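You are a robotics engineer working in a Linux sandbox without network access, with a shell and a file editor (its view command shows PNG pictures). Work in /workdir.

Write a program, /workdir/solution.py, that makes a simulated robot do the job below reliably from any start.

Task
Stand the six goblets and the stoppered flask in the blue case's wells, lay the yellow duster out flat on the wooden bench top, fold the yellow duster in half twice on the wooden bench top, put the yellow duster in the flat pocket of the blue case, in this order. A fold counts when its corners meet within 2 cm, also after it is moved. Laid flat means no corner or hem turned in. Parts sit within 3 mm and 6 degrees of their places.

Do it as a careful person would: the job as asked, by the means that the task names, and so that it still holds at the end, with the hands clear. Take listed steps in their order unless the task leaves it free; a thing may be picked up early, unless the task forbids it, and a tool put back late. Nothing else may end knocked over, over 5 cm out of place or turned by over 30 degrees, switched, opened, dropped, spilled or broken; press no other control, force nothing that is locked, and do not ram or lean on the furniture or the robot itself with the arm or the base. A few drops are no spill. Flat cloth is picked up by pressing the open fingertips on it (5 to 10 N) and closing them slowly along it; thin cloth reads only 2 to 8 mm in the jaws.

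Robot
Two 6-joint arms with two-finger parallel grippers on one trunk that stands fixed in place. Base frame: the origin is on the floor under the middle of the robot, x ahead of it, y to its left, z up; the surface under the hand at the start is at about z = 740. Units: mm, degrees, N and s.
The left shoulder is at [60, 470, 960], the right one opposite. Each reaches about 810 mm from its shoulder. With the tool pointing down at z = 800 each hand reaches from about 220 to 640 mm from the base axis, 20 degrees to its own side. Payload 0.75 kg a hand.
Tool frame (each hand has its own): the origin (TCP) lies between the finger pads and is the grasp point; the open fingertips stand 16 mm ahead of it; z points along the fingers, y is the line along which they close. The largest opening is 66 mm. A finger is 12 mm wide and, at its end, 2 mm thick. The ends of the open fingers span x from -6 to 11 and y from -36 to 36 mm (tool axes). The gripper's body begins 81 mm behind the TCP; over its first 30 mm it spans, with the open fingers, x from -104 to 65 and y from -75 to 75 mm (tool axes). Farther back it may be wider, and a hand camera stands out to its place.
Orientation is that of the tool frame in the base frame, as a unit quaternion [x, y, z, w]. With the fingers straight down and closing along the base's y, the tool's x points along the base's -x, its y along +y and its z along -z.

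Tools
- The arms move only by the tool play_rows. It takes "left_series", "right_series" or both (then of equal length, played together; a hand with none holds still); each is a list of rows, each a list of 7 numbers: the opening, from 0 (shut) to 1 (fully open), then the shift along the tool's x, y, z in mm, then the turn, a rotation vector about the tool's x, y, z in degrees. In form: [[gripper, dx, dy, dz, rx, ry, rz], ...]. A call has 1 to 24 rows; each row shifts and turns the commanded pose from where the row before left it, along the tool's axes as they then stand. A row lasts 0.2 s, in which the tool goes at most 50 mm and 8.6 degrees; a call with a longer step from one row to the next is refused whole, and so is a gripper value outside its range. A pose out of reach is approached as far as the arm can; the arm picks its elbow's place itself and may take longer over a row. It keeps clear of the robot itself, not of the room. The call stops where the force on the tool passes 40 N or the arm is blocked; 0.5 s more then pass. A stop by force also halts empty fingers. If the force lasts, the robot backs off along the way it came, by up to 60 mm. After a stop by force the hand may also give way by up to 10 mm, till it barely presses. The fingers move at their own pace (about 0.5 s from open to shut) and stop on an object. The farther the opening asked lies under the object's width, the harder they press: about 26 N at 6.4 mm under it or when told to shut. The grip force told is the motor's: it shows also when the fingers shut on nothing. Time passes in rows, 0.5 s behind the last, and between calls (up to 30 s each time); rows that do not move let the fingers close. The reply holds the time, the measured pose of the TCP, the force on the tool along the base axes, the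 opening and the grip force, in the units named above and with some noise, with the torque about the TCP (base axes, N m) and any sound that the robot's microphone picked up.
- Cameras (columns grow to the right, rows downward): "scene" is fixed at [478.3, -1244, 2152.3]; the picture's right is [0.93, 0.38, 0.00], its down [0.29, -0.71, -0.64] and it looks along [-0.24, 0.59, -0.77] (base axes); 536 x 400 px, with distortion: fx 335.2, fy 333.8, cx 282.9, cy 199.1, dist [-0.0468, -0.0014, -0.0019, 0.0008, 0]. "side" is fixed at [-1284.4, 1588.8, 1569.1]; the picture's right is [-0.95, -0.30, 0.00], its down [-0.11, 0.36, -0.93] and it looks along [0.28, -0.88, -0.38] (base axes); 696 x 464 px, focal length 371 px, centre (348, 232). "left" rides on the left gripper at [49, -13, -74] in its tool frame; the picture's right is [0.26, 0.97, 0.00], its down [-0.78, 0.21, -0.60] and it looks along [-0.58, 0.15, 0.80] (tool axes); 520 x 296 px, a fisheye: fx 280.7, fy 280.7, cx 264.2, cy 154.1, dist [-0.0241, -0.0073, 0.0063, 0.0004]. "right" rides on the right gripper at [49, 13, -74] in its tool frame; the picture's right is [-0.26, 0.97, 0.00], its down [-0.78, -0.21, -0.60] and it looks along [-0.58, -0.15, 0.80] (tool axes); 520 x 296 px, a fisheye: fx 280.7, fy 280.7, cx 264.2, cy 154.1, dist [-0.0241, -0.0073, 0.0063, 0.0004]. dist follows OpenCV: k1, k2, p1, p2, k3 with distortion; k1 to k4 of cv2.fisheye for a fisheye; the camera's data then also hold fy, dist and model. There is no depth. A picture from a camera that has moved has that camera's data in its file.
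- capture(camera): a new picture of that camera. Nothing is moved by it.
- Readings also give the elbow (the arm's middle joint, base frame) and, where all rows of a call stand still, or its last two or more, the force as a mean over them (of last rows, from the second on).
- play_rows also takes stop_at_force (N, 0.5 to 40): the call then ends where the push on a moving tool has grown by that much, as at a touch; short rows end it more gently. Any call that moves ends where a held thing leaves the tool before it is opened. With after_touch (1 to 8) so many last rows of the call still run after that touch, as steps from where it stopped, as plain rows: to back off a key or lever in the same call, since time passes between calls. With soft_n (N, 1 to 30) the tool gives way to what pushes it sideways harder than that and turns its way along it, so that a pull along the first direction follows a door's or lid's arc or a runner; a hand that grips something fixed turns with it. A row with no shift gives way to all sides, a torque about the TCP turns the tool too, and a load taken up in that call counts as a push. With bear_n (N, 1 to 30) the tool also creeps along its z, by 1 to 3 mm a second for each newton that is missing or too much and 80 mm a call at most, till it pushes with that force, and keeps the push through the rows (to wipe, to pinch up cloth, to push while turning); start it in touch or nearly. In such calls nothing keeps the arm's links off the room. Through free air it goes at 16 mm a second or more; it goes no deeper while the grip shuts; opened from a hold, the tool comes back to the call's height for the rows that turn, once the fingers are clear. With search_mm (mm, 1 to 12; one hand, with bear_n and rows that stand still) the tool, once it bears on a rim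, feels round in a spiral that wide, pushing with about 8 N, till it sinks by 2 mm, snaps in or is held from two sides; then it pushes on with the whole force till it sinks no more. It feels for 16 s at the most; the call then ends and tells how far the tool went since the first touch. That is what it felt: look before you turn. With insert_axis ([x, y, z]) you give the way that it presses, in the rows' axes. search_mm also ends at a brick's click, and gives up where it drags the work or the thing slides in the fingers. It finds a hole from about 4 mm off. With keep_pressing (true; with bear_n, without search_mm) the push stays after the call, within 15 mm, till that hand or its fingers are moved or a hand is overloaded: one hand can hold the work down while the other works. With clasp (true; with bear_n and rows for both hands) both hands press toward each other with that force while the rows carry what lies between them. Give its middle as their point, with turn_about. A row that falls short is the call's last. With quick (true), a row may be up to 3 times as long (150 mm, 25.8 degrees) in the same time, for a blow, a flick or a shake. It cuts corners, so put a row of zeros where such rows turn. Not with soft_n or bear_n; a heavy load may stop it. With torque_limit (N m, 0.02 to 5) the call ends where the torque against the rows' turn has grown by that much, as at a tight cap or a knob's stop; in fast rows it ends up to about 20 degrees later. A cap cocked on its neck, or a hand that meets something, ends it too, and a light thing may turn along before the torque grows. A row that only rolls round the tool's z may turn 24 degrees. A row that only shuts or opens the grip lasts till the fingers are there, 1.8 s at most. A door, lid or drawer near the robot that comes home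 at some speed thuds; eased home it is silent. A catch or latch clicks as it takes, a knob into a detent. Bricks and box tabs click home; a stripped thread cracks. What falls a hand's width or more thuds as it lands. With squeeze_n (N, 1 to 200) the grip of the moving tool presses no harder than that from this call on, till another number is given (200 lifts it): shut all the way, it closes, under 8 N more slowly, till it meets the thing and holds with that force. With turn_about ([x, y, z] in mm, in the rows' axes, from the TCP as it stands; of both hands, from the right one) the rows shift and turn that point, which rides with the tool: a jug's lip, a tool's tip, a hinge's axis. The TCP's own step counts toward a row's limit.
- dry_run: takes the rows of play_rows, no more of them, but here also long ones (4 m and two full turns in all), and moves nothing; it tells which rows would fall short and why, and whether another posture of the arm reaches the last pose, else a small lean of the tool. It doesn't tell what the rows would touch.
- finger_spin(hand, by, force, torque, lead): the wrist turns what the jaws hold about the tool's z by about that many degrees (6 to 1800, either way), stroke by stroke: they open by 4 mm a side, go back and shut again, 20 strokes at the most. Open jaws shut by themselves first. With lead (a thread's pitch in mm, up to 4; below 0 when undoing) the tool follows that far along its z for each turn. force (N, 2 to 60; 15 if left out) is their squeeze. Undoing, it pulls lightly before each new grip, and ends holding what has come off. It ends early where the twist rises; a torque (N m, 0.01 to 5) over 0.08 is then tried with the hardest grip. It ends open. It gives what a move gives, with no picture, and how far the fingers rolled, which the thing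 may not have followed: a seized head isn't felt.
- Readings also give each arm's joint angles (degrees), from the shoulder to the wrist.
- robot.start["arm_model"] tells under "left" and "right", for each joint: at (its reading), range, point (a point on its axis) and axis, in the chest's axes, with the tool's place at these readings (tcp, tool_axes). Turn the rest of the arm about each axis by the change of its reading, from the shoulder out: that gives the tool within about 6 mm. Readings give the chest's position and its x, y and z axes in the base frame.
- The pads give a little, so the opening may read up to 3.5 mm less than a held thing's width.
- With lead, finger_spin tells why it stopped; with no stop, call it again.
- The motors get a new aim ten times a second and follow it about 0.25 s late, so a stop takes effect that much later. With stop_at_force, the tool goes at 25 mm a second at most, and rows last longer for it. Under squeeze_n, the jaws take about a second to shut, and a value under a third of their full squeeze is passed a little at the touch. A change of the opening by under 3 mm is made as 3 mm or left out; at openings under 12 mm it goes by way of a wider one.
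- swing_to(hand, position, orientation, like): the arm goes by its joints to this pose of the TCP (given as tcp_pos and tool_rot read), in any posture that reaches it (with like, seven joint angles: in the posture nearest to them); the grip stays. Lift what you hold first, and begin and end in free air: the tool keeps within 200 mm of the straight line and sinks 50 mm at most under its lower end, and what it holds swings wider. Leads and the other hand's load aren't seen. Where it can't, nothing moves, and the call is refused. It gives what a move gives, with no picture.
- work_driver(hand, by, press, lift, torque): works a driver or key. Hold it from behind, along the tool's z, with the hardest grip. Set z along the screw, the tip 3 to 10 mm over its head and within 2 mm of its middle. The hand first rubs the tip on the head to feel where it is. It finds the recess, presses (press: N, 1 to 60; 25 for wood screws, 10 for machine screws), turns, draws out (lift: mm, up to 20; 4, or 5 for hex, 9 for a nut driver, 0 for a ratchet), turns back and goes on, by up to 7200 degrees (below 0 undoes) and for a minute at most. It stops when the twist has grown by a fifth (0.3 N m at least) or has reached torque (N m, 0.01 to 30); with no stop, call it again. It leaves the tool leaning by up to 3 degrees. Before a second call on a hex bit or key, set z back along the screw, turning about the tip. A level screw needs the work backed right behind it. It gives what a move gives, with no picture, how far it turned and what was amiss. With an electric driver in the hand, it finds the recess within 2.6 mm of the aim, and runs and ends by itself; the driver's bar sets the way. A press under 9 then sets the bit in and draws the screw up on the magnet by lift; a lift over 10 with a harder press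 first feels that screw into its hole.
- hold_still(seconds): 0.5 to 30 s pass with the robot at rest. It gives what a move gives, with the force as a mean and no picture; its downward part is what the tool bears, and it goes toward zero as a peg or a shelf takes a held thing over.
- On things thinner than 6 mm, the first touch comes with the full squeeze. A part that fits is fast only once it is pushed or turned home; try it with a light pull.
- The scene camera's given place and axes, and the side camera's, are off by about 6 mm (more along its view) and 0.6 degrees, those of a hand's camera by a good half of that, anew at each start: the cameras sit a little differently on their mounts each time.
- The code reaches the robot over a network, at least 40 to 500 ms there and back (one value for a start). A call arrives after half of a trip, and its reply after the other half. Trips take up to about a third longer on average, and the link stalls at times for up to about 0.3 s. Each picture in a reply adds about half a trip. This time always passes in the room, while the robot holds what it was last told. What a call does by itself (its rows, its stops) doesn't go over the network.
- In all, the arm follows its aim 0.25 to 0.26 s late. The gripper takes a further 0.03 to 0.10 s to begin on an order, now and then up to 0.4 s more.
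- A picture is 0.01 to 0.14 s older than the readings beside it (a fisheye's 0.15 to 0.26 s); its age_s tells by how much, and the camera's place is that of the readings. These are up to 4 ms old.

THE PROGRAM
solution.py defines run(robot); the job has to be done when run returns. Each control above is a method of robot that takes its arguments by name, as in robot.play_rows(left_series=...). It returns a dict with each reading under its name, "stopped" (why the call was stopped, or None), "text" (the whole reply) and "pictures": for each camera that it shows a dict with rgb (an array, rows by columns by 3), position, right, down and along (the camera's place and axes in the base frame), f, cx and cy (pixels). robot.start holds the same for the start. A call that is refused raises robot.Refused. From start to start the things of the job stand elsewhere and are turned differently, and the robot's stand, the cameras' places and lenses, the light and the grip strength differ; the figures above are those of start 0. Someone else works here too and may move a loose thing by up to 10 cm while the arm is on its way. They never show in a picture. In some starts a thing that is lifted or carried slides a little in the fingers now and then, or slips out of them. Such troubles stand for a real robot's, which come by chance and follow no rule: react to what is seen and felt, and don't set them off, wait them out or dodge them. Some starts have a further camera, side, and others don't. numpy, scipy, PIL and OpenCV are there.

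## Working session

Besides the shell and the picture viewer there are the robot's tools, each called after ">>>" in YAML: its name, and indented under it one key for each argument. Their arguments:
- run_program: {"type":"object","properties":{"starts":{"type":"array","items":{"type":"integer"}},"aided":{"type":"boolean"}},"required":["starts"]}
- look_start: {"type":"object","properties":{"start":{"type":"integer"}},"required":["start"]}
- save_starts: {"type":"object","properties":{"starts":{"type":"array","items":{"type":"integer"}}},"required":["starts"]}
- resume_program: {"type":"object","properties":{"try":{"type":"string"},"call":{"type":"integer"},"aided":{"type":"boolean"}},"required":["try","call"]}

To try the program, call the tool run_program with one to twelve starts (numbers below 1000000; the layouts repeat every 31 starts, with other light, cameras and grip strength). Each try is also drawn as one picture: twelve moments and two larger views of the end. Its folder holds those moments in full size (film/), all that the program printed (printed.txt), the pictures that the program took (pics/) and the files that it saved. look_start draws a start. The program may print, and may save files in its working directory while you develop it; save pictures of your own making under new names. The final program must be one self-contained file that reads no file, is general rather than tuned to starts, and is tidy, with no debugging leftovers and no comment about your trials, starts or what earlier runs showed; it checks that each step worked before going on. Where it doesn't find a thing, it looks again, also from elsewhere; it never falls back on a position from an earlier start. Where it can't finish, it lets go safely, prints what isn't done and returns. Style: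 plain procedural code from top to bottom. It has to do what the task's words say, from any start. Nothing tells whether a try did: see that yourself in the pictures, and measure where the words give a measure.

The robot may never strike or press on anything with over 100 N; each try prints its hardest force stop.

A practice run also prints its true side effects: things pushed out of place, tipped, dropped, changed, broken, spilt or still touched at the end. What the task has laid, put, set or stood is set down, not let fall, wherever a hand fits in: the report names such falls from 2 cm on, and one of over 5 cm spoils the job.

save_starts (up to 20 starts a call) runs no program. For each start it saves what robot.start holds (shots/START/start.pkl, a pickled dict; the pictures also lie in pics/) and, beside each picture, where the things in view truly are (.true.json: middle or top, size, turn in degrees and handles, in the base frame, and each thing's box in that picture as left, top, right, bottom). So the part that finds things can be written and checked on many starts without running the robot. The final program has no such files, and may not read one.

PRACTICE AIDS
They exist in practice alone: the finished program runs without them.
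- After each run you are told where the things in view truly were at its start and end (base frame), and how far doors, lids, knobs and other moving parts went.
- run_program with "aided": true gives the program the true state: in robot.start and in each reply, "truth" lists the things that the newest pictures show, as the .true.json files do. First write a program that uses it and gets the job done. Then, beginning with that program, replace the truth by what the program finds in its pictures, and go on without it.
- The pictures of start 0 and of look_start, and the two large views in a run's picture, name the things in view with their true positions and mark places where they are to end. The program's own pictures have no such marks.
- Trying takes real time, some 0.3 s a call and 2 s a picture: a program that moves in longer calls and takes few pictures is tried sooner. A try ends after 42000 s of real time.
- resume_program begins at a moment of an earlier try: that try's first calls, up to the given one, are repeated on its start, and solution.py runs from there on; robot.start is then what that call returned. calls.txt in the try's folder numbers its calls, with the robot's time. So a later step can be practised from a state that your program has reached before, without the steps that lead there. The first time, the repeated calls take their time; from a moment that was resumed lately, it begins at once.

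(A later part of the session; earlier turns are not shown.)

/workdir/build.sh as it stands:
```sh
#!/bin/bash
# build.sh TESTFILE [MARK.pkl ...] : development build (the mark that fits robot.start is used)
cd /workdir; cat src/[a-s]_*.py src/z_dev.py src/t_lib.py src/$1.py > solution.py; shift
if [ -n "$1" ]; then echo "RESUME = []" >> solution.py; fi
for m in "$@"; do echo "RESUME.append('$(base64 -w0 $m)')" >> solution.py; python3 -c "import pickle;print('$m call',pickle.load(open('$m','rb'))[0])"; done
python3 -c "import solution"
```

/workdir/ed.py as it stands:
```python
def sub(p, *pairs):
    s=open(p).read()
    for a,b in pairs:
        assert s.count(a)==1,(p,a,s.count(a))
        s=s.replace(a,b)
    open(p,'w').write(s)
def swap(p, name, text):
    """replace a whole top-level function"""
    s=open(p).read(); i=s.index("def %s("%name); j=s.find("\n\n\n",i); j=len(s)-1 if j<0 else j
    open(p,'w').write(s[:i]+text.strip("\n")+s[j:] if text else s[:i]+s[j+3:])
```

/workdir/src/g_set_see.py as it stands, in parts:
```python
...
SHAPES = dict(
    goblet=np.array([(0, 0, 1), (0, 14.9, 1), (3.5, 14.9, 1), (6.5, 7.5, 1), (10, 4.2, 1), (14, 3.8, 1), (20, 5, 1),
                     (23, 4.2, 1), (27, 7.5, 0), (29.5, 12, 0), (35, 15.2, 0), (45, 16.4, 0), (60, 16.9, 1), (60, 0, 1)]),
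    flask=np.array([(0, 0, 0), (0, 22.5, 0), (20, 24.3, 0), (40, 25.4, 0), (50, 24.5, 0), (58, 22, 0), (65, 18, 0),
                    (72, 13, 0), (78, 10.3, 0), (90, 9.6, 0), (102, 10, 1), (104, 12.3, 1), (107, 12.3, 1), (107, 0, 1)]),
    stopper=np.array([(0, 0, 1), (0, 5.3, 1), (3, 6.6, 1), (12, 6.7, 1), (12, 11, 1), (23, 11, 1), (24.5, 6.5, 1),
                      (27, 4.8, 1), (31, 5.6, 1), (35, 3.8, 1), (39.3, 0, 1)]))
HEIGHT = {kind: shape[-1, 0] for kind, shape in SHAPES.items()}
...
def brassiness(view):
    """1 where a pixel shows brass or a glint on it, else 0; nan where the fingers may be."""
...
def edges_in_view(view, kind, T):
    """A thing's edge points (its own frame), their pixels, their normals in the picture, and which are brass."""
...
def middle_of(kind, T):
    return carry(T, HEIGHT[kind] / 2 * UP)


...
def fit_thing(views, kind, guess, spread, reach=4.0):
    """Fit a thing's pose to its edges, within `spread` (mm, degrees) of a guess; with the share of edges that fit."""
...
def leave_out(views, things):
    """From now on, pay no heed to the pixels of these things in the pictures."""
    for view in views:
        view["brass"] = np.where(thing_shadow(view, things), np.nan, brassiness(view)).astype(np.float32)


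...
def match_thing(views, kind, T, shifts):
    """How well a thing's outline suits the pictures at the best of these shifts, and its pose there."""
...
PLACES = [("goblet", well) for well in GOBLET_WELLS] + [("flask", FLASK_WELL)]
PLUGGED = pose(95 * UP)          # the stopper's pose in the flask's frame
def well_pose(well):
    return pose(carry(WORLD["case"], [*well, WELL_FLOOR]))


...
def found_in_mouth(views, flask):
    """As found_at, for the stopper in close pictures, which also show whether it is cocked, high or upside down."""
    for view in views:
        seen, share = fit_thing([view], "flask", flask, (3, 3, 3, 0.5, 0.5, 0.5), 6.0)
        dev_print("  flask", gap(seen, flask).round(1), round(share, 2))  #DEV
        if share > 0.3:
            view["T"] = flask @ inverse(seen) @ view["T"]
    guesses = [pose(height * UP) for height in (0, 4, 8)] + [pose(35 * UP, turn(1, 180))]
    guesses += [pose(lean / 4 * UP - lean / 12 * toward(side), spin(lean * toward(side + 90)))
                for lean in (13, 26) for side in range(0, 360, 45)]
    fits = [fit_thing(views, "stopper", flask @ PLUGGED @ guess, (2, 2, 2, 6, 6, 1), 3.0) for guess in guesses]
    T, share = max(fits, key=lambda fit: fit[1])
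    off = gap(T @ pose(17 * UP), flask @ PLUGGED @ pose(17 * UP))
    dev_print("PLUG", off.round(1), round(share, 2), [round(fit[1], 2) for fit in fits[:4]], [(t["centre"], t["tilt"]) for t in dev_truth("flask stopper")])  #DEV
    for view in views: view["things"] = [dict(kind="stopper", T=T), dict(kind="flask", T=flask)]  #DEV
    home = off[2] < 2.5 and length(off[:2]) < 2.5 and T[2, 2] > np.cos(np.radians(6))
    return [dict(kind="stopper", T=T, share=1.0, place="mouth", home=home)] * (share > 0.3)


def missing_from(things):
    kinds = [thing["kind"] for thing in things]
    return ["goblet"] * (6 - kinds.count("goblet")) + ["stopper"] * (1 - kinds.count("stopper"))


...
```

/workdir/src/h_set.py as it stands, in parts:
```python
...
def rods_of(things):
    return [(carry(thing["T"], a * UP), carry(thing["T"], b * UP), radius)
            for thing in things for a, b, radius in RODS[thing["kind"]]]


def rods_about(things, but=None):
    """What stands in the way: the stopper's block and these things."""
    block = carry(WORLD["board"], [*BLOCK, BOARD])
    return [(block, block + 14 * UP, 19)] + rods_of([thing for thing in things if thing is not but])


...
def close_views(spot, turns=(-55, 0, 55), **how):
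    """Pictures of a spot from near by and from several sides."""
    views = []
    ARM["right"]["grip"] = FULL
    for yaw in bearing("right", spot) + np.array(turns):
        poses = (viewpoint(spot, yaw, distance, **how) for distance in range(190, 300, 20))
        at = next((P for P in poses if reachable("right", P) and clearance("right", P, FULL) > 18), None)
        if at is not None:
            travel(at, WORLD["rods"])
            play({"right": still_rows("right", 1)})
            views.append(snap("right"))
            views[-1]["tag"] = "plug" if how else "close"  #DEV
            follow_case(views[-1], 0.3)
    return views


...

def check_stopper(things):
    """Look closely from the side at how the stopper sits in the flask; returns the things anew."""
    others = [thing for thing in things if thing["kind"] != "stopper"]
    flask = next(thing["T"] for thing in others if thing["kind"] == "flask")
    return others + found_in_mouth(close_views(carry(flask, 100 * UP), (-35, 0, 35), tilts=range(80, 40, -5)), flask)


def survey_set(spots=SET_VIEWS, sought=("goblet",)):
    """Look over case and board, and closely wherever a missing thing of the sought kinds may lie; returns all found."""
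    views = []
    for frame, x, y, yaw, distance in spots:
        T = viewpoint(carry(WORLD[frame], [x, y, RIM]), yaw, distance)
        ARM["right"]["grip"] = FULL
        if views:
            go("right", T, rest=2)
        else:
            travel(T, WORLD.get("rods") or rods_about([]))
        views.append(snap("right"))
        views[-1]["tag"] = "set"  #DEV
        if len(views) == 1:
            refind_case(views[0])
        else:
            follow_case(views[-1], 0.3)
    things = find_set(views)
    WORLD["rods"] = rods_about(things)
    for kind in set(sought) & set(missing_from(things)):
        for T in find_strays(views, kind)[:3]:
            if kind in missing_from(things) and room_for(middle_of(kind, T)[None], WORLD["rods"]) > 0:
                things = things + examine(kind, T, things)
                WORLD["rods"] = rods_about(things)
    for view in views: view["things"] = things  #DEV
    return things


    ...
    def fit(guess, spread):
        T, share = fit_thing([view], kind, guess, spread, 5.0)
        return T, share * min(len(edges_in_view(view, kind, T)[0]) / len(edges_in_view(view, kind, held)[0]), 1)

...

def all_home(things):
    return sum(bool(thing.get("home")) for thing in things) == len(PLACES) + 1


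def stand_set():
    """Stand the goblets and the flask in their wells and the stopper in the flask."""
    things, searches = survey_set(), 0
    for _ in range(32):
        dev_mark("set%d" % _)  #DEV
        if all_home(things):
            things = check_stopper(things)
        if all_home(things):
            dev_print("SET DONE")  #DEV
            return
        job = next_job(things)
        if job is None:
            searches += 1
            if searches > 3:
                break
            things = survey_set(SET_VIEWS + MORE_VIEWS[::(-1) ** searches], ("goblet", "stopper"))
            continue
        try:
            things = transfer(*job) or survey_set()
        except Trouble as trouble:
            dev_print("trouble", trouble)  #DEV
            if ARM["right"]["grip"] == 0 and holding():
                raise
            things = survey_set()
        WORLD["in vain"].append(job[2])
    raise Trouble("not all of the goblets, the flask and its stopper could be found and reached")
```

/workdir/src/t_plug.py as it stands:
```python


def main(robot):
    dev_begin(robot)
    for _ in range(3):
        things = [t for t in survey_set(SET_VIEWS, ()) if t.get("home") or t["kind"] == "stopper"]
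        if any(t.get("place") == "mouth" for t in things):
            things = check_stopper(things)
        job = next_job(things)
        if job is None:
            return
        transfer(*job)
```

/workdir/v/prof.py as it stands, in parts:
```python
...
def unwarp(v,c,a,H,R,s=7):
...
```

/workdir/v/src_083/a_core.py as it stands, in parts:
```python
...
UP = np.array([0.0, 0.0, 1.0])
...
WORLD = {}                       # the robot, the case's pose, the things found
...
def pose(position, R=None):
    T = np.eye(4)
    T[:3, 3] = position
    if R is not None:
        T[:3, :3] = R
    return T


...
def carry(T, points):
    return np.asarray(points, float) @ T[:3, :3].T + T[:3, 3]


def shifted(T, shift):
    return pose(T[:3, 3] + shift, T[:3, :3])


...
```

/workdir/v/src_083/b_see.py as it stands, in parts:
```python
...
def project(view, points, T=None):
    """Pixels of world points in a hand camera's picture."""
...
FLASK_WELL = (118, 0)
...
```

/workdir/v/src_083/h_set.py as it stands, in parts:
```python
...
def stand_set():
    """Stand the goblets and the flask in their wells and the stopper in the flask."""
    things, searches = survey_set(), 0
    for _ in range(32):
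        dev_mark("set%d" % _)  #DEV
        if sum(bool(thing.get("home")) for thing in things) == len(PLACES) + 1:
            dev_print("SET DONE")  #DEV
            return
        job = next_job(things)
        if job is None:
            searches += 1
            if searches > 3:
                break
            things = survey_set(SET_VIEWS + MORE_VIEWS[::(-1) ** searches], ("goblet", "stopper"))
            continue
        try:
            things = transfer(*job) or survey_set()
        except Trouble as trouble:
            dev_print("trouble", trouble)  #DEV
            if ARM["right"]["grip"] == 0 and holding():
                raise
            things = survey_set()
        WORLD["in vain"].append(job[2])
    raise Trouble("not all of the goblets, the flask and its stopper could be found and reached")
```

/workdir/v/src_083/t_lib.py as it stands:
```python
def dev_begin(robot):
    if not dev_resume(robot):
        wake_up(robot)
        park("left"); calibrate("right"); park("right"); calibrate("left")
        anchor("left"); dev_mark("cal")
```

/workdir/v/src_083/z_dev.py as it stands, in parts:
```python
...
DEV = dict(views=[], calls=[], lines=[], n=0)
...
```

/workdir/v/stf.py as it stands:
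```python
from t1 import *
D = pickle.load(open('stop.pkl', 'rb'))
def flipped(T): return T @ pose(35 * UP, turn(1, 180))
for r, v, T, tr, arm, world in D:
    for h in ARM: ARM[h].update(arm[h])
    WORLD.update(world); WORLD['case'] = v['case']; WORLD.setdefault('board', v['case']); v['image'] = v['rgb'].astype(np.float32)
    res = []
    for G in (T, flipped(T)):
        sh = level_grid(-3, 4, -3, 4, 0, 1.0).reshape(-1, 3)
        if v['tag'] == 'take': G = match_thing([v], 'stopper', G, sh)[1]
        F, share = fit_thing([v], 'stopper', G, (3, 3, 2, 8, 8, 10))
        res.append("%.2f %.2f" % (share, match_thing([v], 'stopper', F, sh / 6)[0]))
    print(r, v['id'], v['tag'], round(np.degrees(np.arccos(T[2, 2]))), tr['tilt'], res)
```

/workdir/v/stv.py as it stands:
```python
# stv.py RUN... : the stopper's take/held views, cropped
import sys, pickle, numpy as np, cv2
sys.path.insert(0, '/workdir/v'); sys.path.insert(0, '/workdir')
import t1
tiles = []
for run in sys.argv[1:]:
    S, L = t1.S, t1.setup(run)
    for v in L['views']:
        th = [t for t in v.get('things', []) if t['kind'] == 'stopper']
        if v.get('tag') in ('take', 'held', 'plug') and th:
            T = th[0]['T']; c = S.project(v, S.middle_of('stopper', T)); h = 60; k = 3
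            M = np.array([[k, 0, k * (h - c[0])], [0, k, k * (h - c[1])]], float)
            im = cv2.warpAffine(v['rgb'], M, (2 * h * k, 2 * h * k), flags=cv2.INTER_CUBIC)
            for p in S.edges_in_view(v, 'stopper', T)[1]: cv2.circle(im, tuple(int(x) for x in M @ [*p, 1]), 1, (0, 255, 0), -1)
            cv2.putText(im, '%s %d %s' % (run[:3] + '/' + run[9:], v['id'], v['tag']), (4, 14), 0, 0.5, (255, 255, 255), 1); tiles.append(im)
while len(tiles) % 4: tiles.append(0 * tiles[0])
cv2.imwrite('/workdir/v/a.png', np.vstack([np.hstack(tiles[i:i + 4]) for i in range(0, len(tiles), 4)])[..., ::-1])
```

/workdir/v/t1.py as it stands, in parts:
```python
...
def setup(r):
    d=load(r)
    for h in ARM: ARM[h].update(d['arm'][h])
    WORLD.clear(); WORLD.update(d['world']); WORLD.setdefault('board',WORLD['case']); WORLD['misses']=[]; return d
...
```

```bash
cd /workdir && python3 - <<'EOF'
from ed import *
sub('src/h_set.py', ('''        if all_home(things):
            things = check_stopper(things)
        if all_home(things):
''', '''        if sum(bool(thing.get("home")) for thing in things) == len(PLACES) + 1:
'''), ('''def all_home(things):
    return sum(bool(thing.get("home")) for thing in things) == len(PLACES) + 1


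''', ''), ('''    WORLD["rods"] = rods_about(things)
    for kind in set(sought)''', '''    WORLD["rods"] = rods_about(things)
    things = check_stopper(things)
    for kind in set(sought)'''))
swap('src/h_set.py', 'check_stopper', '''def check_stopper(things):
    """If the stopper may be in the flask, look closely from the side at how it sits; returns the things anew."""
    flask = next((thing["T"] for thing in things if thing.get("place") == FLASK_WELL), None)
    others = [thing for thing in things if thing.get("place") != "mouth"]
    if flask is None or "stopper" not in missing_from(others) and "mouth" not in WORLD["seated"]:
        return things
    WORLD["rods"] += rods_of([dict(kind="stopper", T=flask @ PLUGGED)])
    found = found_in_mouth(close_views(carry(flask, 100 * UP), (-35, 0, 35), tilts=range(80, 40, -5)), flask)
    return [thing for thing in others if thing["kind"] != "stopper" or not found] + found
''')
sub('src/t_plug.py', ('''        if any(t.get("place") == "mouth" for t in things):
            things = check_stopper(things)
''', ''))
EOF
./build.sh t_plug runs/083_start23/mark_set9.pkl runs/083_start16/mark_set12.pkl runs/079_start9/mark_set9.pkl runs/083_start27/mark_set10.pkl >/dev/null
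```

```text
(no output)
```

>>> resume_program:
  try: "083_start23"
  call: 301
  aided: true

```text
start 23: the program ran to its end; ended at 615 s after 18 calls; force stops 0; side effects: none; picture: runs/085_start23/film.png
truly, at the start (base frame, mm): small goblet middle [308.0, -163.0, 782.0], turned -138.0 degrees; small goblet middle [304.0, -231.0, 782.0], turned -11.0 degrees; small goblet middle [390.0, -175.0, 782.0], turned -90.0 degrees; small goblet middle [402.0, -263.0, 782.0], turned -86.0 degrees; small goblet middle [514.0, -301.0, 782.0], turned 150.0 degrees; small goblet middle [479.0, -202.0, 782.0], turned 12.0 degrees; engraved flask middle [555.0, -175.0, 805.0], turned -90.0 degrees; flask stopper middle [490.0, -248.0, 771.0], turned -112.0 degrees; yellow duster middle [575.0, 370.0, 756.0], its own corners [[528.0, 309.0, 741.0], [482.0, 365.0, 745.0], [655.0, 431.0, 741.0], [628.0, 291.0, 741.0]], 27% lying open; wooden bench top top [630.0, 110.0, 740.0], turned 90.0 degrees; flat pocket of the blue case top [384.0, -17.0, 756.0], turned 90.0 degrees; goblet set board middle [445.0, -110.0, 753.0], turned -90.0 degrees; blue presentation case middle [445.0, -17.0, 767.0], turned -90.0 degrees
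truly, at the end (base frame, mm): small goblet middle [436.0, -89.0, 787.0], turned -55.0 degrees; small goblet middle [506.0, -39.0, 798.0], turned -47.0 degrees; small goblet middle [507.0, 57.0, 798.0], turned -174.0 degrees; small goblet middle [564.0, -87.0, 798.0], turned -40.0 degrees; small goblet middle [507.0, 8.0, 798.0], turned 39.0 degrees; small goblet middle [565.0, 57.0, 798.0], turned 133.0 degrees; engraved flask middle [564.0, -16.0, 821.0], turned -79.0 degrees; flask stopper middle [568.0, -11.0, 888.0], turned -164.0 degrees; yellow duster middle [575.0, 370.0, 756.0], its own corners [[528.0, 309.0, 741.0], [482.0, 365.0, 745.0], [655.0, 431.0, 741.0], [628.0, 291.0, 741.0]], 27% lying open; wooden bench top top [630.0, 110.0, 740.0], turned 90.0 degrees; flat pocket of the blue case top [386.0, -15.0, 756.0], turned 90.0 degrees; blue presentation case middle [446.0, -15.0, 767.0], turned -90.0 degrees; goblet set board middle [445.0, -110.0, 753.0], turned -90.0 degrees; goblet set leaflet middle [780.0, -120.0, 873.0], turned -87.0 degrees
```

```bash
cd /workdir; grep -v "place (\|goblet \[\|flask \[.*\] \[" runs/085_start23/log.txt | cut -c1-200 | tail -62; cd v; python3 stv.py 085_start23
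```

```text
[302 589s] travel at 994 sag 0 rows 1 8 2
[304 592s] case 0 fits 103 moved [ 1.   0.9 -0.2] camera [-0.   0.   0.2  0.  -0.   0. ]
[306 595s] case 1 fits 140 moved [ 1.1  1.  -0.2] camera [-0.4 -0.4  0.2  0.   0.  -0. ]
[308 598s] case 2 fits 120 moved [ 1.   1.  -0.2] camera [ 0.3  0.1 -0.8 -0.1 -0.   0. ]
[310 601s] case 3 fits 69 moved [ 1.   1.  -0.2] camera [ 0.  -0.1 -0.3 -0.1  0.   0. ]
[310 601s]   place mouth 0.38/0.31 [-0.2  2.7 -0.1  1.2 -3.3  0. ] 2.7,4
[310 601s] travel at 862 sag 0 rows 1 14 2
[313 607s] case 4 fits 20 moved [ 1.   1.  -0.2] camera [0. 0. 0. 0. 0. 0.]
[313 607s] travel at 866 sag 0 rows 1 7 2
[316 611s] case 5 fits 18 moved [ 1.   1.  -0.2] camera [0. 0. 0. 0. 0. 0.]
[316 611s] travel at 868 sag 0 rows 1 7 2
[319 615s] case 6 fits 0 moved [ 1.   1.  -0.2] camera [0. 0. 0. 0. 0. 0.]
[319 615s]   flask [ 0.1  0.6 -2.  -0.1  0.   0. ] 0.32
[319 615s]   flask [-0.4 -0.7 -0.4 -0.  -0.1 -0. ] 0.56
[319 615s]   flask [ 0.7 -0.5 -1.6  0.   0.  -0. ] 0.29
[319 615s] PLUG [  3.6   3.8   4.8 -16.4  17.6   0.2] 0.26 [0.09, 0.17, 0.16, 0.15] [([568.0, -11.0, 888.0], 26)]
[319 615s] real time 19
```

View /workdir/v/a.png

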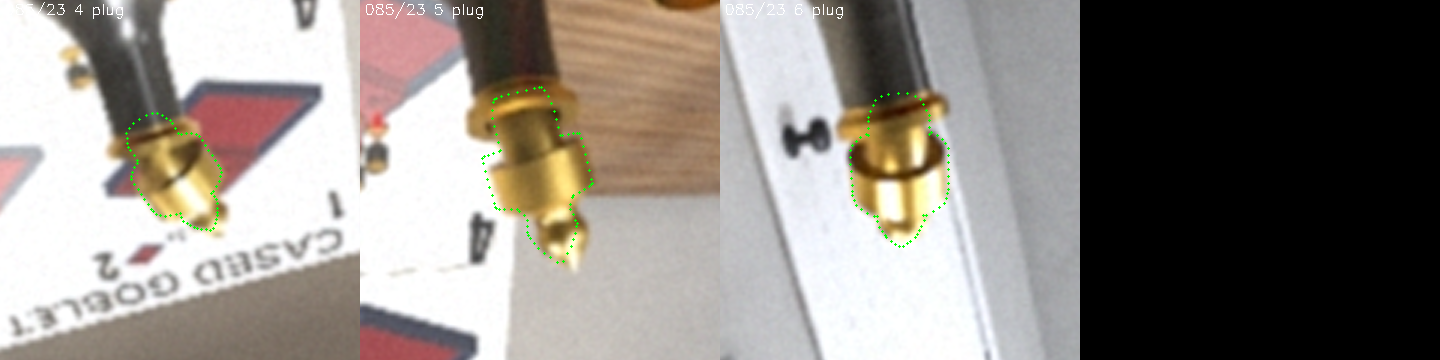

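```bash
cd /workdir && sed -i 's/for distance in range(190, 300, 20))/for distance in range(150 if how else 190, 300, 20))/' src/h_set.py && cat > src/t_plugv.py <<'EOF'


def main(robot):
    dev_begin(robot)
    WORLD["rods"] = rods_about([dict(kind=k, T=well_pose(w)) for k, w in PLACES] + [dict(kind="stopper", T=well_pose(FLASK_WELL) @ PLUGGED)])
    for tilt in (25, 55):
        close_views(carry(well_pose(FLASK_WELL), 100 * UP), (-45, 0, 45), tilts=range(tilt, tilt + 20, 5))
EOF
./build.sh t_plugv runs/083_start23/mark_set9.pkl runs/083_start16/mark_set12.pkl runs/079_start9/mark_set9.pkl runs/083_start27/mark_set10.pkl >/dev/null
```

```text
(no output)
```

>>> resume_program:
  try: "083_start23"
  call: 301
  aided: true

```text
start 23: the program ran to its end; ended at 616 s after 17 calls; force stops 0; side effects: none; picture: runs/086_start23/film.png
truly, at the start (base frame, mm): small goblet middle [308.0, -163.0, 782.0], turned -138.0 degrees; small goblet middle [304.0, -231.0, 782.0], turned -11.0 degrees; small goblet middle [390.0, -175.0, 782.0], turned -90.0 degrees; small goblet middle [402.0, -263.0, 782.0], turned -86.0 degrees; small goblet middle [514.0, -301.0, 782.0], turned 150.0 degrees; small goblet middle [479.0, -202.0, 782.0], turned 12.0 degrees; engraved flask middle [555.0, -175.0, 805.0], turned -90.0 degrees; flask stopper middle [490.0, -248.0, 771.0], turned -112.0 degrees; yellow duster middle [575.0, 370.0, 756.0], its own corners [[528.0, 309.0, 741.0], [482.0, 365.0, 745.0], [655.0, 431.0, 741.0], [628.0, 291.0, 741.0]], 27% lying open; wooden bench top top [630.0, 110.0, 740.0], turned 90.0 degrees; flat pocket of the blue case top [384.0, -17.0, 756.0], turned 90.0 degrees; goblet set board middle [445.0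, -110.0, 753.0], turned -90.0 degrees; blue presentation case middle [445.0, -17.0, 767.0], turned -90.0 degrees
truly, at the end (base frame, mm): small goblet middle [436.0, -89.0, 787.0], turned -55.0 degrees; small goblet middle [506.0, -39.0, 798.0], turned -47.0 degrees; small goblet middle [507.0, 57.0, 798.0], turned -174.0 degrees; small goblet middle [564.0, -87.0, 798.0], turned -40.0 degrees; small goblet middle [507.0, 8.0, 798.0], turned 39.0 degrees; small goblet middle [565.0, 57.0, 798.0], turned 133.0 degrees; engraved flask middle [564.0, -16.0, 821.0], turned -79.0 degrees; flask stopper middle [568.0, -11.0, 888.0], turned -164.0 degrees; yellow duster middle [575.0, 370.0, 756.0], its own corners [[528.0, 309.0, 741.0], [482.0, 365.0, 745.0], [655.0, 431.0, 741.0], [628.0, 291.0, 741.0]], 27% lying open; wooden bench top top [630.0, 110.0, 740.0], turned 90.0 degrees; flat pocket of the blue case top [386.0, -15.0, 756.0], turned 90.0 degrees; blue presentation case middle [446.0, -15.0, 767.0], turned -90.0 degrees; goblet set board middle [445.0, -110.0, 753.0], turned -90.0 degrees; goblet set leaflet middle [780.0, -120.0, 873.0], turned -87.0 degrees
```

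>>> resume_program:
  try: "083_start16"
  call: 293
  aided: true

```text
start 16: the program ran to its end; ended at 536 s after 17 calls; force stops 0; side effects: none; picture: runs/087_start16/film.png
truly, at the start (base frame, mm): small goblet middle [444.0, -322.0, 782.0], turned 34.0 degrees; small goblet middle [391.0, -229.0, 782.0], turned -171.0 degrees; small goblet middle [375.0, -328.0, 782.0], turned 80.0 degrees; small goblet middle [320.0, -256.0, 782.0], turned -79.0 degrees; small goblet middle [518.0, -271.0, 782.0], turned 134.0 degrees; small goblet middle [511.0, -342.0, 782.0], turned -73.0 degrees; engraved flask middle [589.0, -266.0, 805.0], turned 70.0 degrees; flask stopper middle [574.0, -347.0, 771.0], turned -56.0 degrees; yellow duster middle [492.0, 280.0, 758.0], its own corners [[404.0, 207.0, 741.0], [416.0, 283.0, 751.0], [588.0, 340.0, 741.0], [541.0, 210.0, 741.0]], 26% lying open; wooden bench top top [630.0, 60.0, 740.0], turned 90.0 degrees; flat pocket of the blue case top [385.0, -67.0, 756.0], turned 90.0 degrees; goblet set board middle [445.0, -160.0, 753.0], turned -90.0 degrees; blue presentation case middle [445.0, -67.0, 767.0], turned -90.0 degrees
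truly, at the end (base frame, mm): small goblet middle [497.0, -50.0, 798.0], turned 71.0 degrees; small goblet middle [496.0, -2.0, 798.0], turned -110.0 degrees; small goblet middle [498.0, -99.0, 798.0], turned 127.0 degrees; small goblet middle [500.0, -146.0, 798.0], turned -8.0 degrees; small goblet middle [554.0, -1.0, 798.0], turned 7.0 degrees; small goblet middle [558.0, -144.0, 798.0], turned -84.0 degrees; engraved flask middle [555.0, -72.0, 821.0], turned 81.0 degrees; flask stopper middle [556.0, -72.0, 884.0], turned 28.0 degrees; yellow duster middle [492.0, 280.0, 758.0], its own corners [[404.0, 207.0, 741.0], [416.0, 283.0, 751.0], [588.0, 340.0, 741.0], [541.0, 210.0, 741.0]], 26% lying open; wooden bench top top [630.0, 60.0, 740.0], turned 90.0 degrees; flat pocket of the blue case top [377.0, -78.0, 756.0], turned 92.0 degrees; blue presentation case middle [438.0, -76.0, 767.0], turned -88.0 degrees; goblet set board middle [445.0, -160.0, 753.0], turned -90.0 degrees; goblet set leaflet middle [761.0, -149.0, 873.0], turned -88.0 degrees
truly, parts that move: brown carton front bottom flap turns from 90 (shut) to 0 (open) degrees: 0 at the start, 0 to 0 on the way, 0 at the end; brown carton left bottom flap turns from 90 (shut) to 0 (open) degrees: 0 at the start, 0 to 0 on the way, 0 at the end
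```

>>> resume_program:
  try: "079_start9"
  call: 217
  aided: true

```text
start 9: the program ran to its end; ended at 431 s after 15 calls; force stops 0; side effects: none; picture: runs/088_start9/film.png
truly, at the start (base frame, mm): small goblet middle [324.0, -156.0, 782.0], turned 138.0 degrees; small goblet middle [320.0, -260.0, 782.0], turned -90.0 degrees; small goblet middle [405.0, -156.0, 782.0], turned -37.0 degrees; small goblet middle [401.0, -240.0, 782.0], turned -93.0 degrees; small goblet middle [475.0, -166.0, 782.0], turned 5.0 degrees; small goblet middle [460.0, -260.0, 782.0], turned -90.0 degrees; engraved flask middle [555.0, -175.0, 805.0], turned -90.0 degrees; flask stopper middle [559.0, -229.0, 771.0], turned 105.0 degrees; yellow duster middle [578.0, 420.0, 755.0], its own corners [[518.0, 352.0, 741.0], [495.0, 411.0, 768.0], [646.0, 511.0, 741.0], [614.0, 341.0, 752.0]], 28% lying open; wooden bench top top [630.0, 110.0, 740.0], turned 90.0 degrees; flat pocket of the blue case top [384.0, -17.0, 756.0], turned 90.0 degrees; goblet set board middle [445.0, -110.0, 753.0], turned -90.0 degrees; blue presentation case middle [445.0, -17.0, 767.0], turned -90.0 degrees
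truly, at the end (base frame, mm): small goblet middle [502.0, -43.0, 798.0], turned 138.0 degrees; small goblet middle [502.0, -91.0, 798.0], turned -126.0 degrees; small goblet middle [561.0, 53.0, 798.0], turned 83.0 degrees; small goblet middle [560.0, -92.0, 798.0], turned -117.0 degrees; small goblet middle [503.0, 53.0, 798.0], turned 113.0 degrees; small goblet middle [503.0, 4.0, 798.0], turned -30.0 degrees; engraved flask middle [561.0, -19.0, 821.0], turned -89.0 degrees; flask stopper middle [560.0, -17.0, 879.0], turned -14.0 degrees; yellow duster middle [578.0, 420.0, 755.0], its own corners [[518.0, 352.0, 741.0], [495.0, 411.0, 768.0], [646.0, 511.0, 741.0], [614.0, 341.0, 752.0]], 28% lying open; wooden bench top top [630.0, 110.0, 740.0], turned 90.0 degrees; flat pocket of the blue case top [382.0, -19.0, 756.0], turned 90.0 degrees; blue presentation case middle [442.0, -19.0, 767.0], turned -90.0 degrees; goblet set board middle [445.0, -110.0, 753.0], turned -90.0 degrees; goblet set leaflet middle [780.0, -128.0, 873.0], turned -93.0 degrees
```

>>> resume_program:
  try: "083_start27"
  call: 266
  aided: true

```text
start 27: the program ran to its end; ended at 432 s after 17 calls; force stops 0; side effects: none; picture: runs/089_start27/film.png
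truly, at the start (base frame, mm): small goblet middle [428.0, -280.0, 782.0], turned 84.0 degrees; small goblet middle [297.0, -297.0, 782.0], turned 114.0 degrees; small goblet middle [390.0, -225.0, 782.0], turned -90.0 degrees; small goblet middle [400.0, -348.0, 782.0], turned 21.0 degrees; small goblet middle [460.0, -225.0, 782.0], turned -90.0 degrees; small goblet middle [506.0, -318.0, 782.0], turned -3.0 degrees; engraved flask middle [527.0, -211.0, 805.0], turned 101.0 degrees; flask stopper middle [560.0, -310.0, 773.0], turned -90.0 degrees; yellow duster middle [547.0, 369.0, 756.0], its own corners [[466.0, 304.0, 741.0], [466.0, 388.0, 741.0], [642.0, 410.0, 741.0], [573.0, 276.0, 741.0]], 29% lying open; wooden bench top top [630.0, 60.0, 740.0], turned 90.0 degrees; flat pocket of the blue case top [385.0, -67.0, 756.0], turned 90.0 degrees; goblet set board middle [445.0, -160.0, 753.0], turned -90.0 degrees; blue presentation case middle [445.0, -67.0, 767.0], turned -90.0 degrees
truly, at the end (base frame, mm): small goblet middle [560.0, -141.0, 798.0], turned 96.0 degrees; small goblet middle [503.0, -92.0, 798.0], turned -115.0 degrees; small goblet middle [562.0, 3.0, 798.0], turned 71.0 degrees; small goblet middle [502.0, -140.0, 798.0], turned 58.0 degrees; small goblet middle [503.0, 3.0, 798.0], turned -102.0 degrees; small goblet middle [503.0, -44.0, 798.0], turned 46.0 degrees; engraved flask middle [561.0, -69.0, 821.0], turned 112.0 degrees; flask stopper middle [561.0, -70.0, 882.0], turned -42.0 degrees; yellow duster middle [547.0, 369.0, 756.0], its own corners [[466.0, 304.0, 741.0], [466.0, 388.0, 741.0], [642.0, 410.0, 741.0], [573.0, 276.0, 741.0]], 29% lying open; wooden bench top top [630.0, 60.0, 740.0], turned 90.0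 degrees; flat pocket of the blue case top [382.0, -68.0, 756.0], turned 90.0 degrees; blue presentation case middle [443.0, -69.0, 767.0], turned -90.0 degrees; goblet set board middle [445.0, -160.0, 753.0], turned -90.0 degrees; goblet set leaflet middle [786.0, -174.0, 873.0], turned -86.0 degrees
truly, parts that move: brown carton left bottom flap turns from 90 (shut) to 0 (open) degrees: 0 at the start, 0 to 0 on the way, 0 at the end; brown carton left wall turns from 90 (shut) to 0 (open) degrees: 2 at the start, 2 to 2 on the way, 2 at the end
```

```bash
cd /workdir && cat > v/pl.py <<'EOF'
from t1 import *
rows = []
for r in ('086_start23', '087_start16', '088_start9', '089_start27'):
    d = setup(r); tiles = []
    for v in d['views']:
        if v.get('tag') != 'plug': continue
        WORLD['case'] = v['case']; F = well_pose(FLASK_WELL)
        c = project(v, carry(F, 103 * UP)); h = 58; k = 2
        M = np.array([[-k, 0, k * (h + c[0])], [0, -k, k * (h + c[1])]], float)
        im = cv2.warpAffine(v['rgb'], M, (2 * h * k, 5 * h), flags=cv2.INTER_CUBIC)
        if len(sys.argv) > 1:
            b = cv2.warpAffine(np.nan_to_num(brassiness(v), nan=.5), M, (2 * h * k, 5 * h)); im = np.uint8(im * (0.35 + .65 * b[..., None]))
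        tiles.append(im)
    while len(tiles) < 6: tiles.append(0 * tiles[0])
    rows.append(np.hstack(tiles))
cv2.imwrite('a.png', np.vstack(rows)[..., ::-1])
EOF
cd v && python3 pl.py
```

```text
(no output)
```

View /workdir/v/a.png

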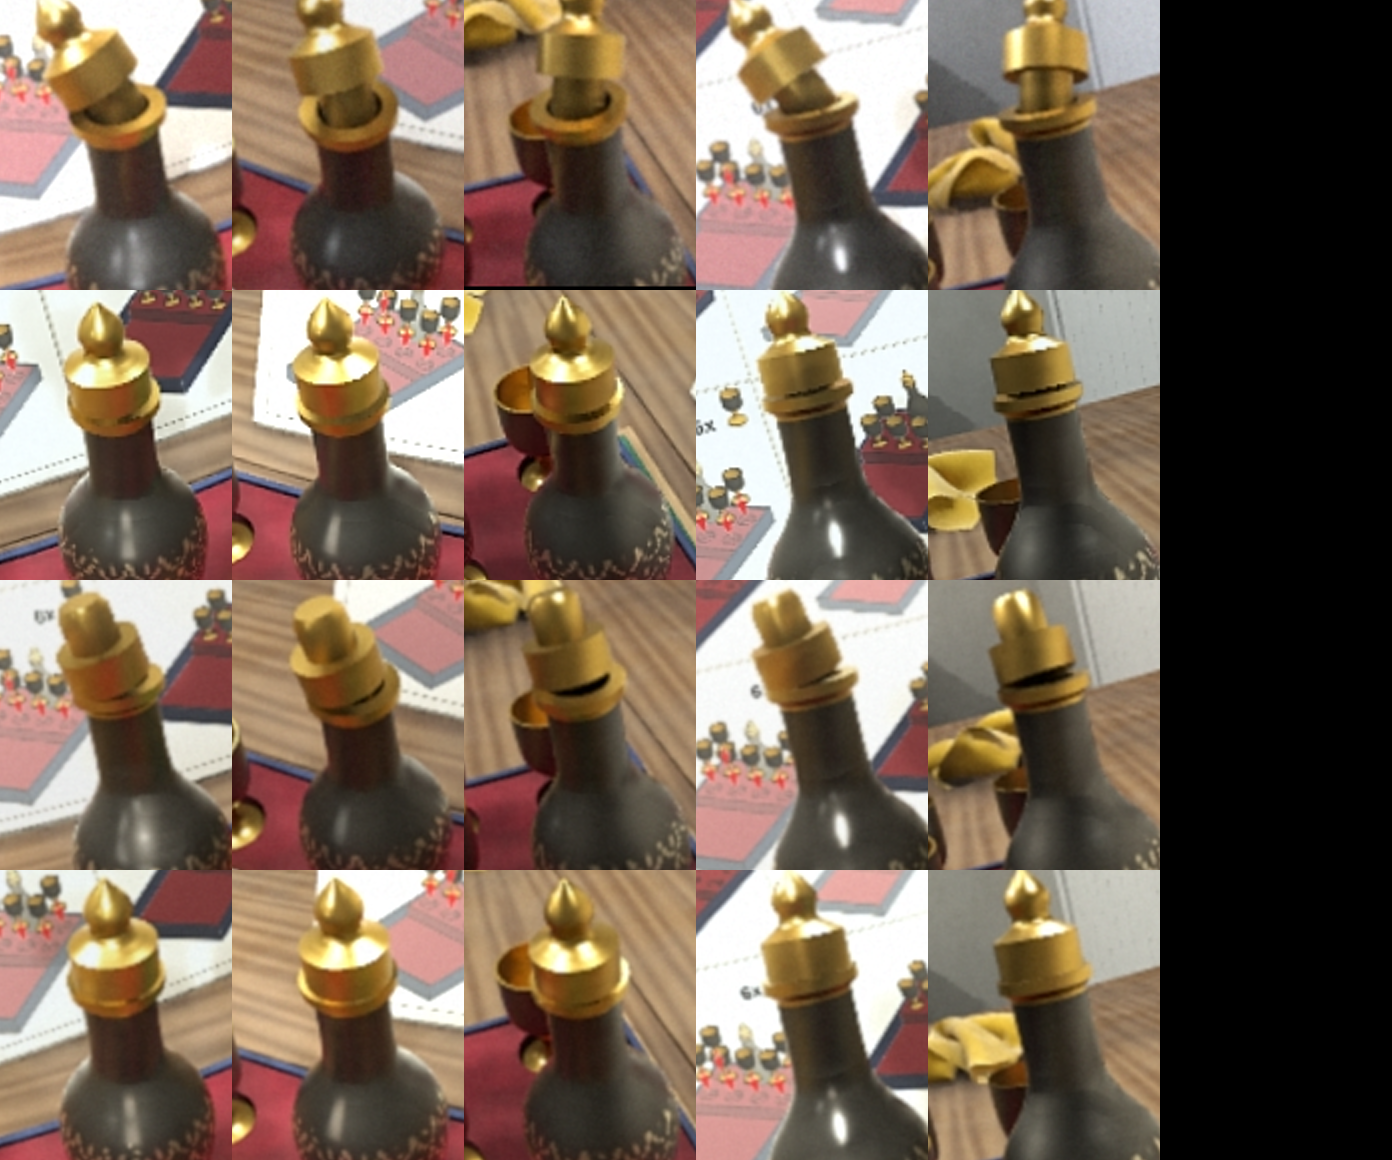

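```bash
cd /workdir && cat > v/pl2.py <<'EOF'
from t1 import *
rows = []
for r in sys.argv[2:] or ('086_start23', '087_start16', '088_start9', '089_start27'):
    d = setup(r); V = [v for v in d['views'] if v.get('tag') == 'plug'][eval(sys.argv[1])]; DEV['lines'].clear(); DEV['truth'] = V[-1]['truth']
    WORLD['case'] = V[-1]['case']; F = well_pose(FLASK_WELL); t0 = time.time()
    found = found_in_mouth(V, F); print(r, [f['home'] for f in found], '%.1fs' % (time.time() - t0)); print("\n".join(l[6:] for l in DEV['lines'])); tiles = []
    for v in V:
        c = project(v, carry(F, 112 * UP)); h = 50; k = 3
        M = np.array([[-k, 0, k * (h + c[0])], [0, -k, k * (h + c[1])]], float)
        im = cv2.warpAffine(v['rgb'], M, (2 * h * k, 2 * h * k), flags=cv2.INTER_CUBIC)
        b = cv2.warpAffine(np.nan_to_num(brassiness(v), nan=.5), M, (2 * h * k, 2 * h * k)); im = np.uint8(im * (0.5 + .5 * b[..., None]))
        for t in v['things']:
            for p in edges_in_view(v, t['kind'], t['T'])[1]: cv2.circle(im, tuple(int(round(x)) for x in M @ [*p, 1]), 1, (0, 255, 0) if t['kind'] == 'stopper' else (0, 200, 255), -1)
        tiles.append(im)
    rows.append(np.vstack(tiles + [0 * tiles[0]] * (3 - len(tiles))))
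cv2.imwrite('a.png', np.hstack(rows)[..., ::-1])
EOF
cd v && python3 pl2.py "slice(0,3)"
```

```text
086_start23 [np.False_] 0.4s
   flask [-2.  -0.4 -0.7 -0.1  0.1  0. ] 0.63
   flask [-1.  -1.   0.3 -0.  -0.   0. ] 0.64
   flask [-0.3 -1.2  0.4 -0.  -0.  -0. ] 0.46
 PLUG [  3.2   4.3   6.  -23.6  17.1  -1. ] 0.41 [0.2, 0.12, 0.14, 0.21] [([568.0, -11.0, 888.0], 26)]
087_start16 [np.True_] 0.4s
   flask [ 0.1 -0.1 -1.1 -0.1  0.1 -0. ] 0.75
   flask [-0.5  1.1 -0.3  0.  -0.   0. ] 0.66
   flask [-0.3  0.7 -0.1  0.  -0.   0. ] 0.45
 PLUG [ 0.4  0.7  1.4 -2.8  1.7 -0. ] 0.49 [0.49, 0.49, 0.18, 0.48] [([556.0, -72.0, 884.0], 2)]
088_start9 [False] 0.4s
   flask [-0.4 -1.7  0.5 -0.4  0.2 -0. ] 0.67
   flask [ 0.7 -1.6 -0.  -0.1 -0.2  0. ] 0.67
   flask [ 0.2 -0.4  0.5  0.   0.1  0. ] 0.46
 PLUG [-1.3  2.2  1.7 -6.4 -0.8 -0. ] 0.37 [0.21, 0.37, 0.11, 0.28] [([560.0, -17.0, 879.0], 169)]
089_start27 [np.True_] 0.4s
   flask [-0.3 -0.5  0.  -0.2 -0.1  0. ] 0.64
   flask [ 0.4  0.4 -0.7  0.1 -0.  -0. ] 0.67
   flask [ 0.2  0.2 -0.6  0.1  0.1  0. ] 0.57
 PLUG [-0.6 -0.4  0.1 -0.9  2.   0. ] 0.48 [0.48, 0.47, 0.12, 0.47] [([561.0, -70.0, 882.0], 0)]
```

View /workdir/v/a.png

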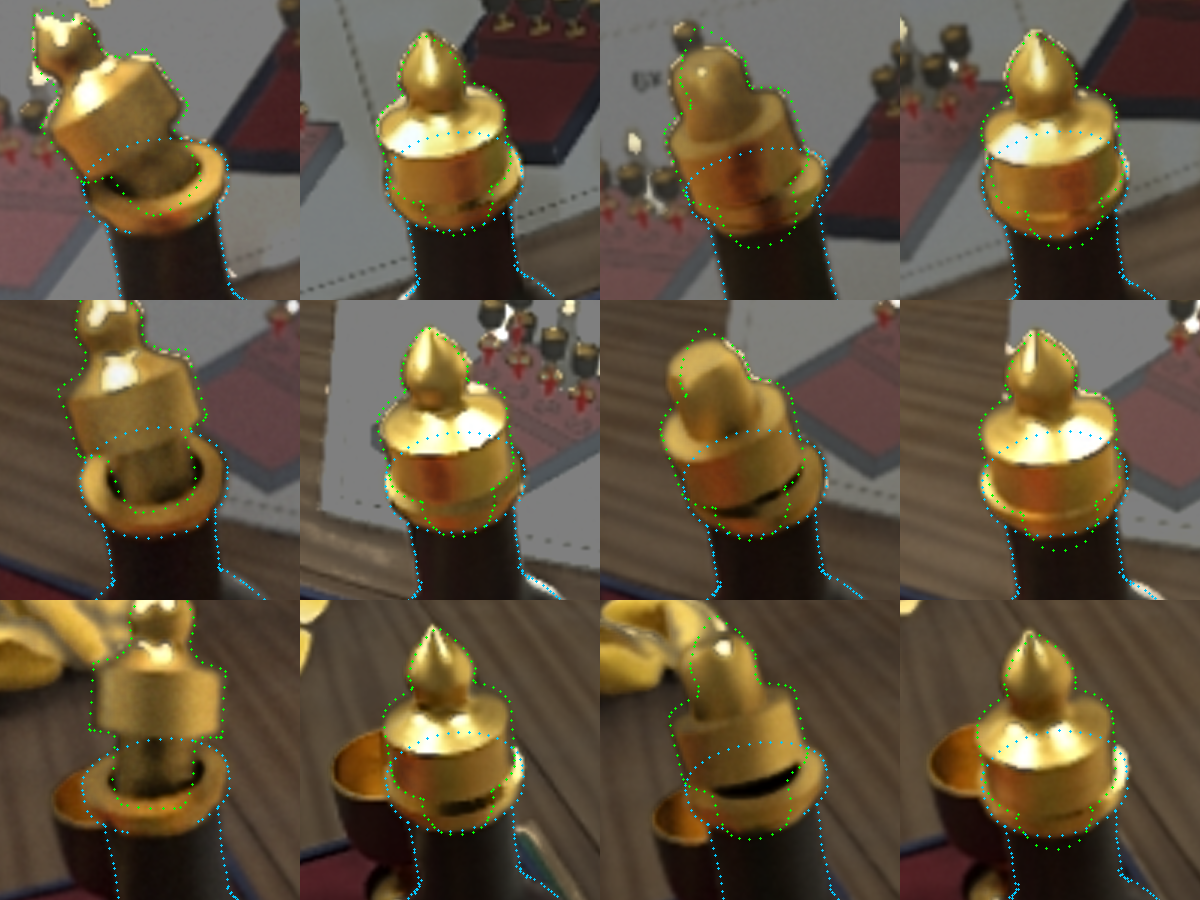

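```bash
cd /workdir/v && cat > pl3.py <<'EOF'
from t1 import *
ims=[]
for r in ('089_start27','087_start16','086_start23'):
    d = setup(r); V = [v for v in d['views'] if v.get('tag') == 'plug']; WORLD['case'] = V[-1]['case']; F = well_pose(FLASK_WELL)
    T = found_in_mouth(V, F)[0]['T']
    for v in V[3:]:
        P = fit_thing([v],'stopper',T,(2,2,2,1,1,1),2.0)[0]
        im = unwarp(v, middle_of('stopper',P), P[:3,2], HEIGHT['stopper'], 14, 8)
        for h,rr,_ in SHAPES['stopper']:
            for s in (-1,1): cv2.circle(im,(int((14+s*rr)*8),int((HEIGHT['stopper']+6-h)*8)),2,(0,0,255),-1)
        ims.append(im)
cv2.imwrite('a.png',np.hstack(ims))
EOF
python3 pl3.py
```

```text
(no output)
```

View /workdir/v/a.png

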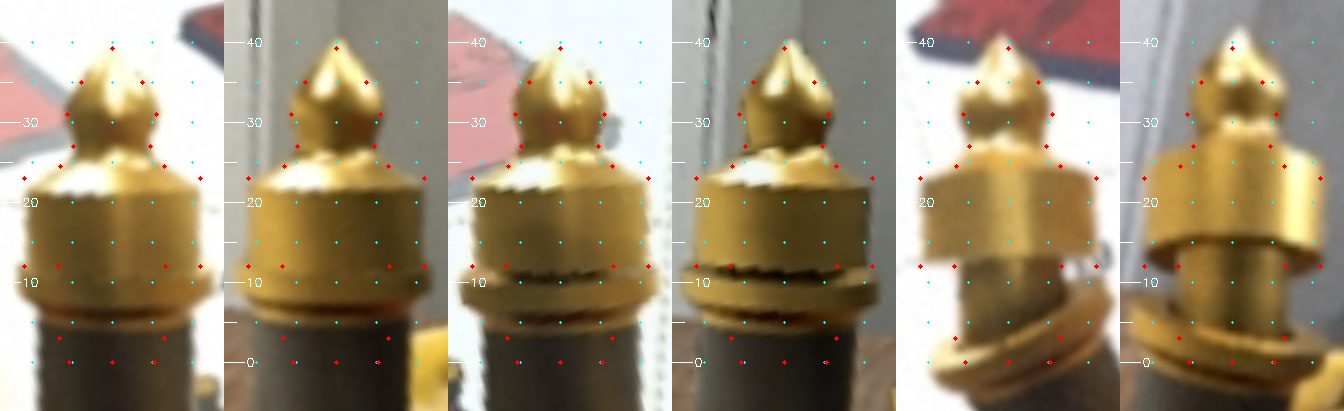

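```bash
cd /workdir && python3 - <<'EOF'
from ed import *
sub('src/g_set_see.py', ('''(23, 11, 1), (24.5, 6.5, 1),
                      (27, 4.8, 1), (31, 5.6, 1), (35, 3.8, 1), (39.3, 0, 1)]))''', '''(23, 11, 1), (26.5, 4.2, 1),
                      (28.5, 5.3, 1), (31.5, 5.8, 1), (35, 4.3, 1), (39.7, 0, 1)]))'''),
('''    guesses = [pose(height * UP) for height in (0, 4, 8)]''', '''    leave_out(views, [dict(kind="flask", T=shifted(flask, -3 * UP))])
    guesses = [pose(height * UP) for height in (0, 4, 8)]'''),
('[round(fit[1], 2) for fit in fits[:4]]', '[(round(fit[1], 2), round(float(match_thing(views, "stopper", fit[0], np.zeros((1, 3)))[0]), 2)) for fit in fits[:4]]'))
EOF
./build.sh t_set; cd v; python3 pl2.py "slice(0,3)" | grep -v flask; python3 pl2.py "slice(3,6)" | grep -v flask; python3 stf.py | grep take | grep -v " 0 0 "
```

```text
086_start23 [np.False_] 0.4s
 PLUG [  3.2   4.3   5.7 -22.8  16.6  -0.9] 0.46 [(0.19, 0.23), (0.17, 0.24), (0.22, 0.27), (0.23, 0.33)] [([568.0, -11.0, 888.0], 26)]
087_start16 [np.True_] 0.4s
 PLUG [ 0.   0.5  1.3 -3.   2.9 -0. ] 0.81 [(0.81, 0.73), (0.81, 0.73), (0.17, 0.22), (0.61, 0.6)] [([556.0, -72.0, 884.0], 2)]
088_start9 [False] 0.4s
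 PLUG [ -1.2   2.2   1.3 -10.5  -1.3  -0.1] 0.44 [(0.35, 0.48), (0.41, 0.43), (0.12, 0.18), (0.26, 0.44)] [([560.0, -17.0, 879.0], 169)]
089_start27 [np.True_] 0.4s
 PLUG [-0.7 -0.6  0.4 -0.8  1.6 -0.1] 0.79 [(0.73, 0.72), (0.74, 0.71), (0.12, 0.15), (0.6, 0.65)] [([561.0, -70.0, 882.0], 0)]
086_start23 [np.False_] 0.3s
 PLUG [  3.8   4.7   6.3 -19.1  14.3  -0.7] 0.33 [(0.09, 0.06), (0.05, 0.08), (0.18, 0.21), (0.13, 0.19)] [([568.0, -11.0, 888.0], 26)]
087_start16 [np.True_] 0.3s
 PLUG [ 0.3  0.5  1.7 -0.2 -1.2  0. ] 0.68 [(0.68, 0.63), (0.67, 0.59), (0.15, 0.17), (0.42, 0.45)] [([556.0, -72.0, 884.0], 2)]
088_start9 [np.False_] 0.3s
 PLUG [ -1.3   2.7   2.9 -10.2  -7.5   0.2] 0.37 [(0.23, 0.31), (0.23, 0.32), (0.15, 0.2), (0.23, 0.3)] [([560.0, -17.0, 879.0], 169)]
089_start27 [np.True_] 0.3s
 PLUG [-0.2 -0.1 -0.1  0.9 -0.6 -0. ] 0.72 [(0.72, 0.69), (0.46, 0.53), (0.11, 0.12), (0.46, 0.45)] [([561.0, -70.0, 882.0], 0)]
037_start2 65 take 117 117 ['0.85 0.50', '0.72 0.50']
038_start2 4 take 118 117 ['0.84 0.51', '0.69 0.48']
039_start14 58 take 85 90 ['0.65 0.42', '0.42 0.30']
039_start14 64 take 94 90 ['0.68 0.67', '0.42 0.50']
039_start14 65 take 93 90 ['0.55 0.46', '0.61 0.52']
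039_start4 53 take 87 90 ['0.61 0.65', '0.33 0.42']
039_start4 54 take 94 90 ['0.75 0.66', '0.54 0.54']
079_start9 59 take 117 66 ['0.12 0.12', '0.09 0.08']
079_start9 64 take 115 66 ['0.30 0.59', '0.55 0.75']
083_start17 94 take 118 118 ['0.52 0.73', '0.30 0.48']
083_start17 105 take 90 90 ['0.59 0.69', '0.45 0.53']
```

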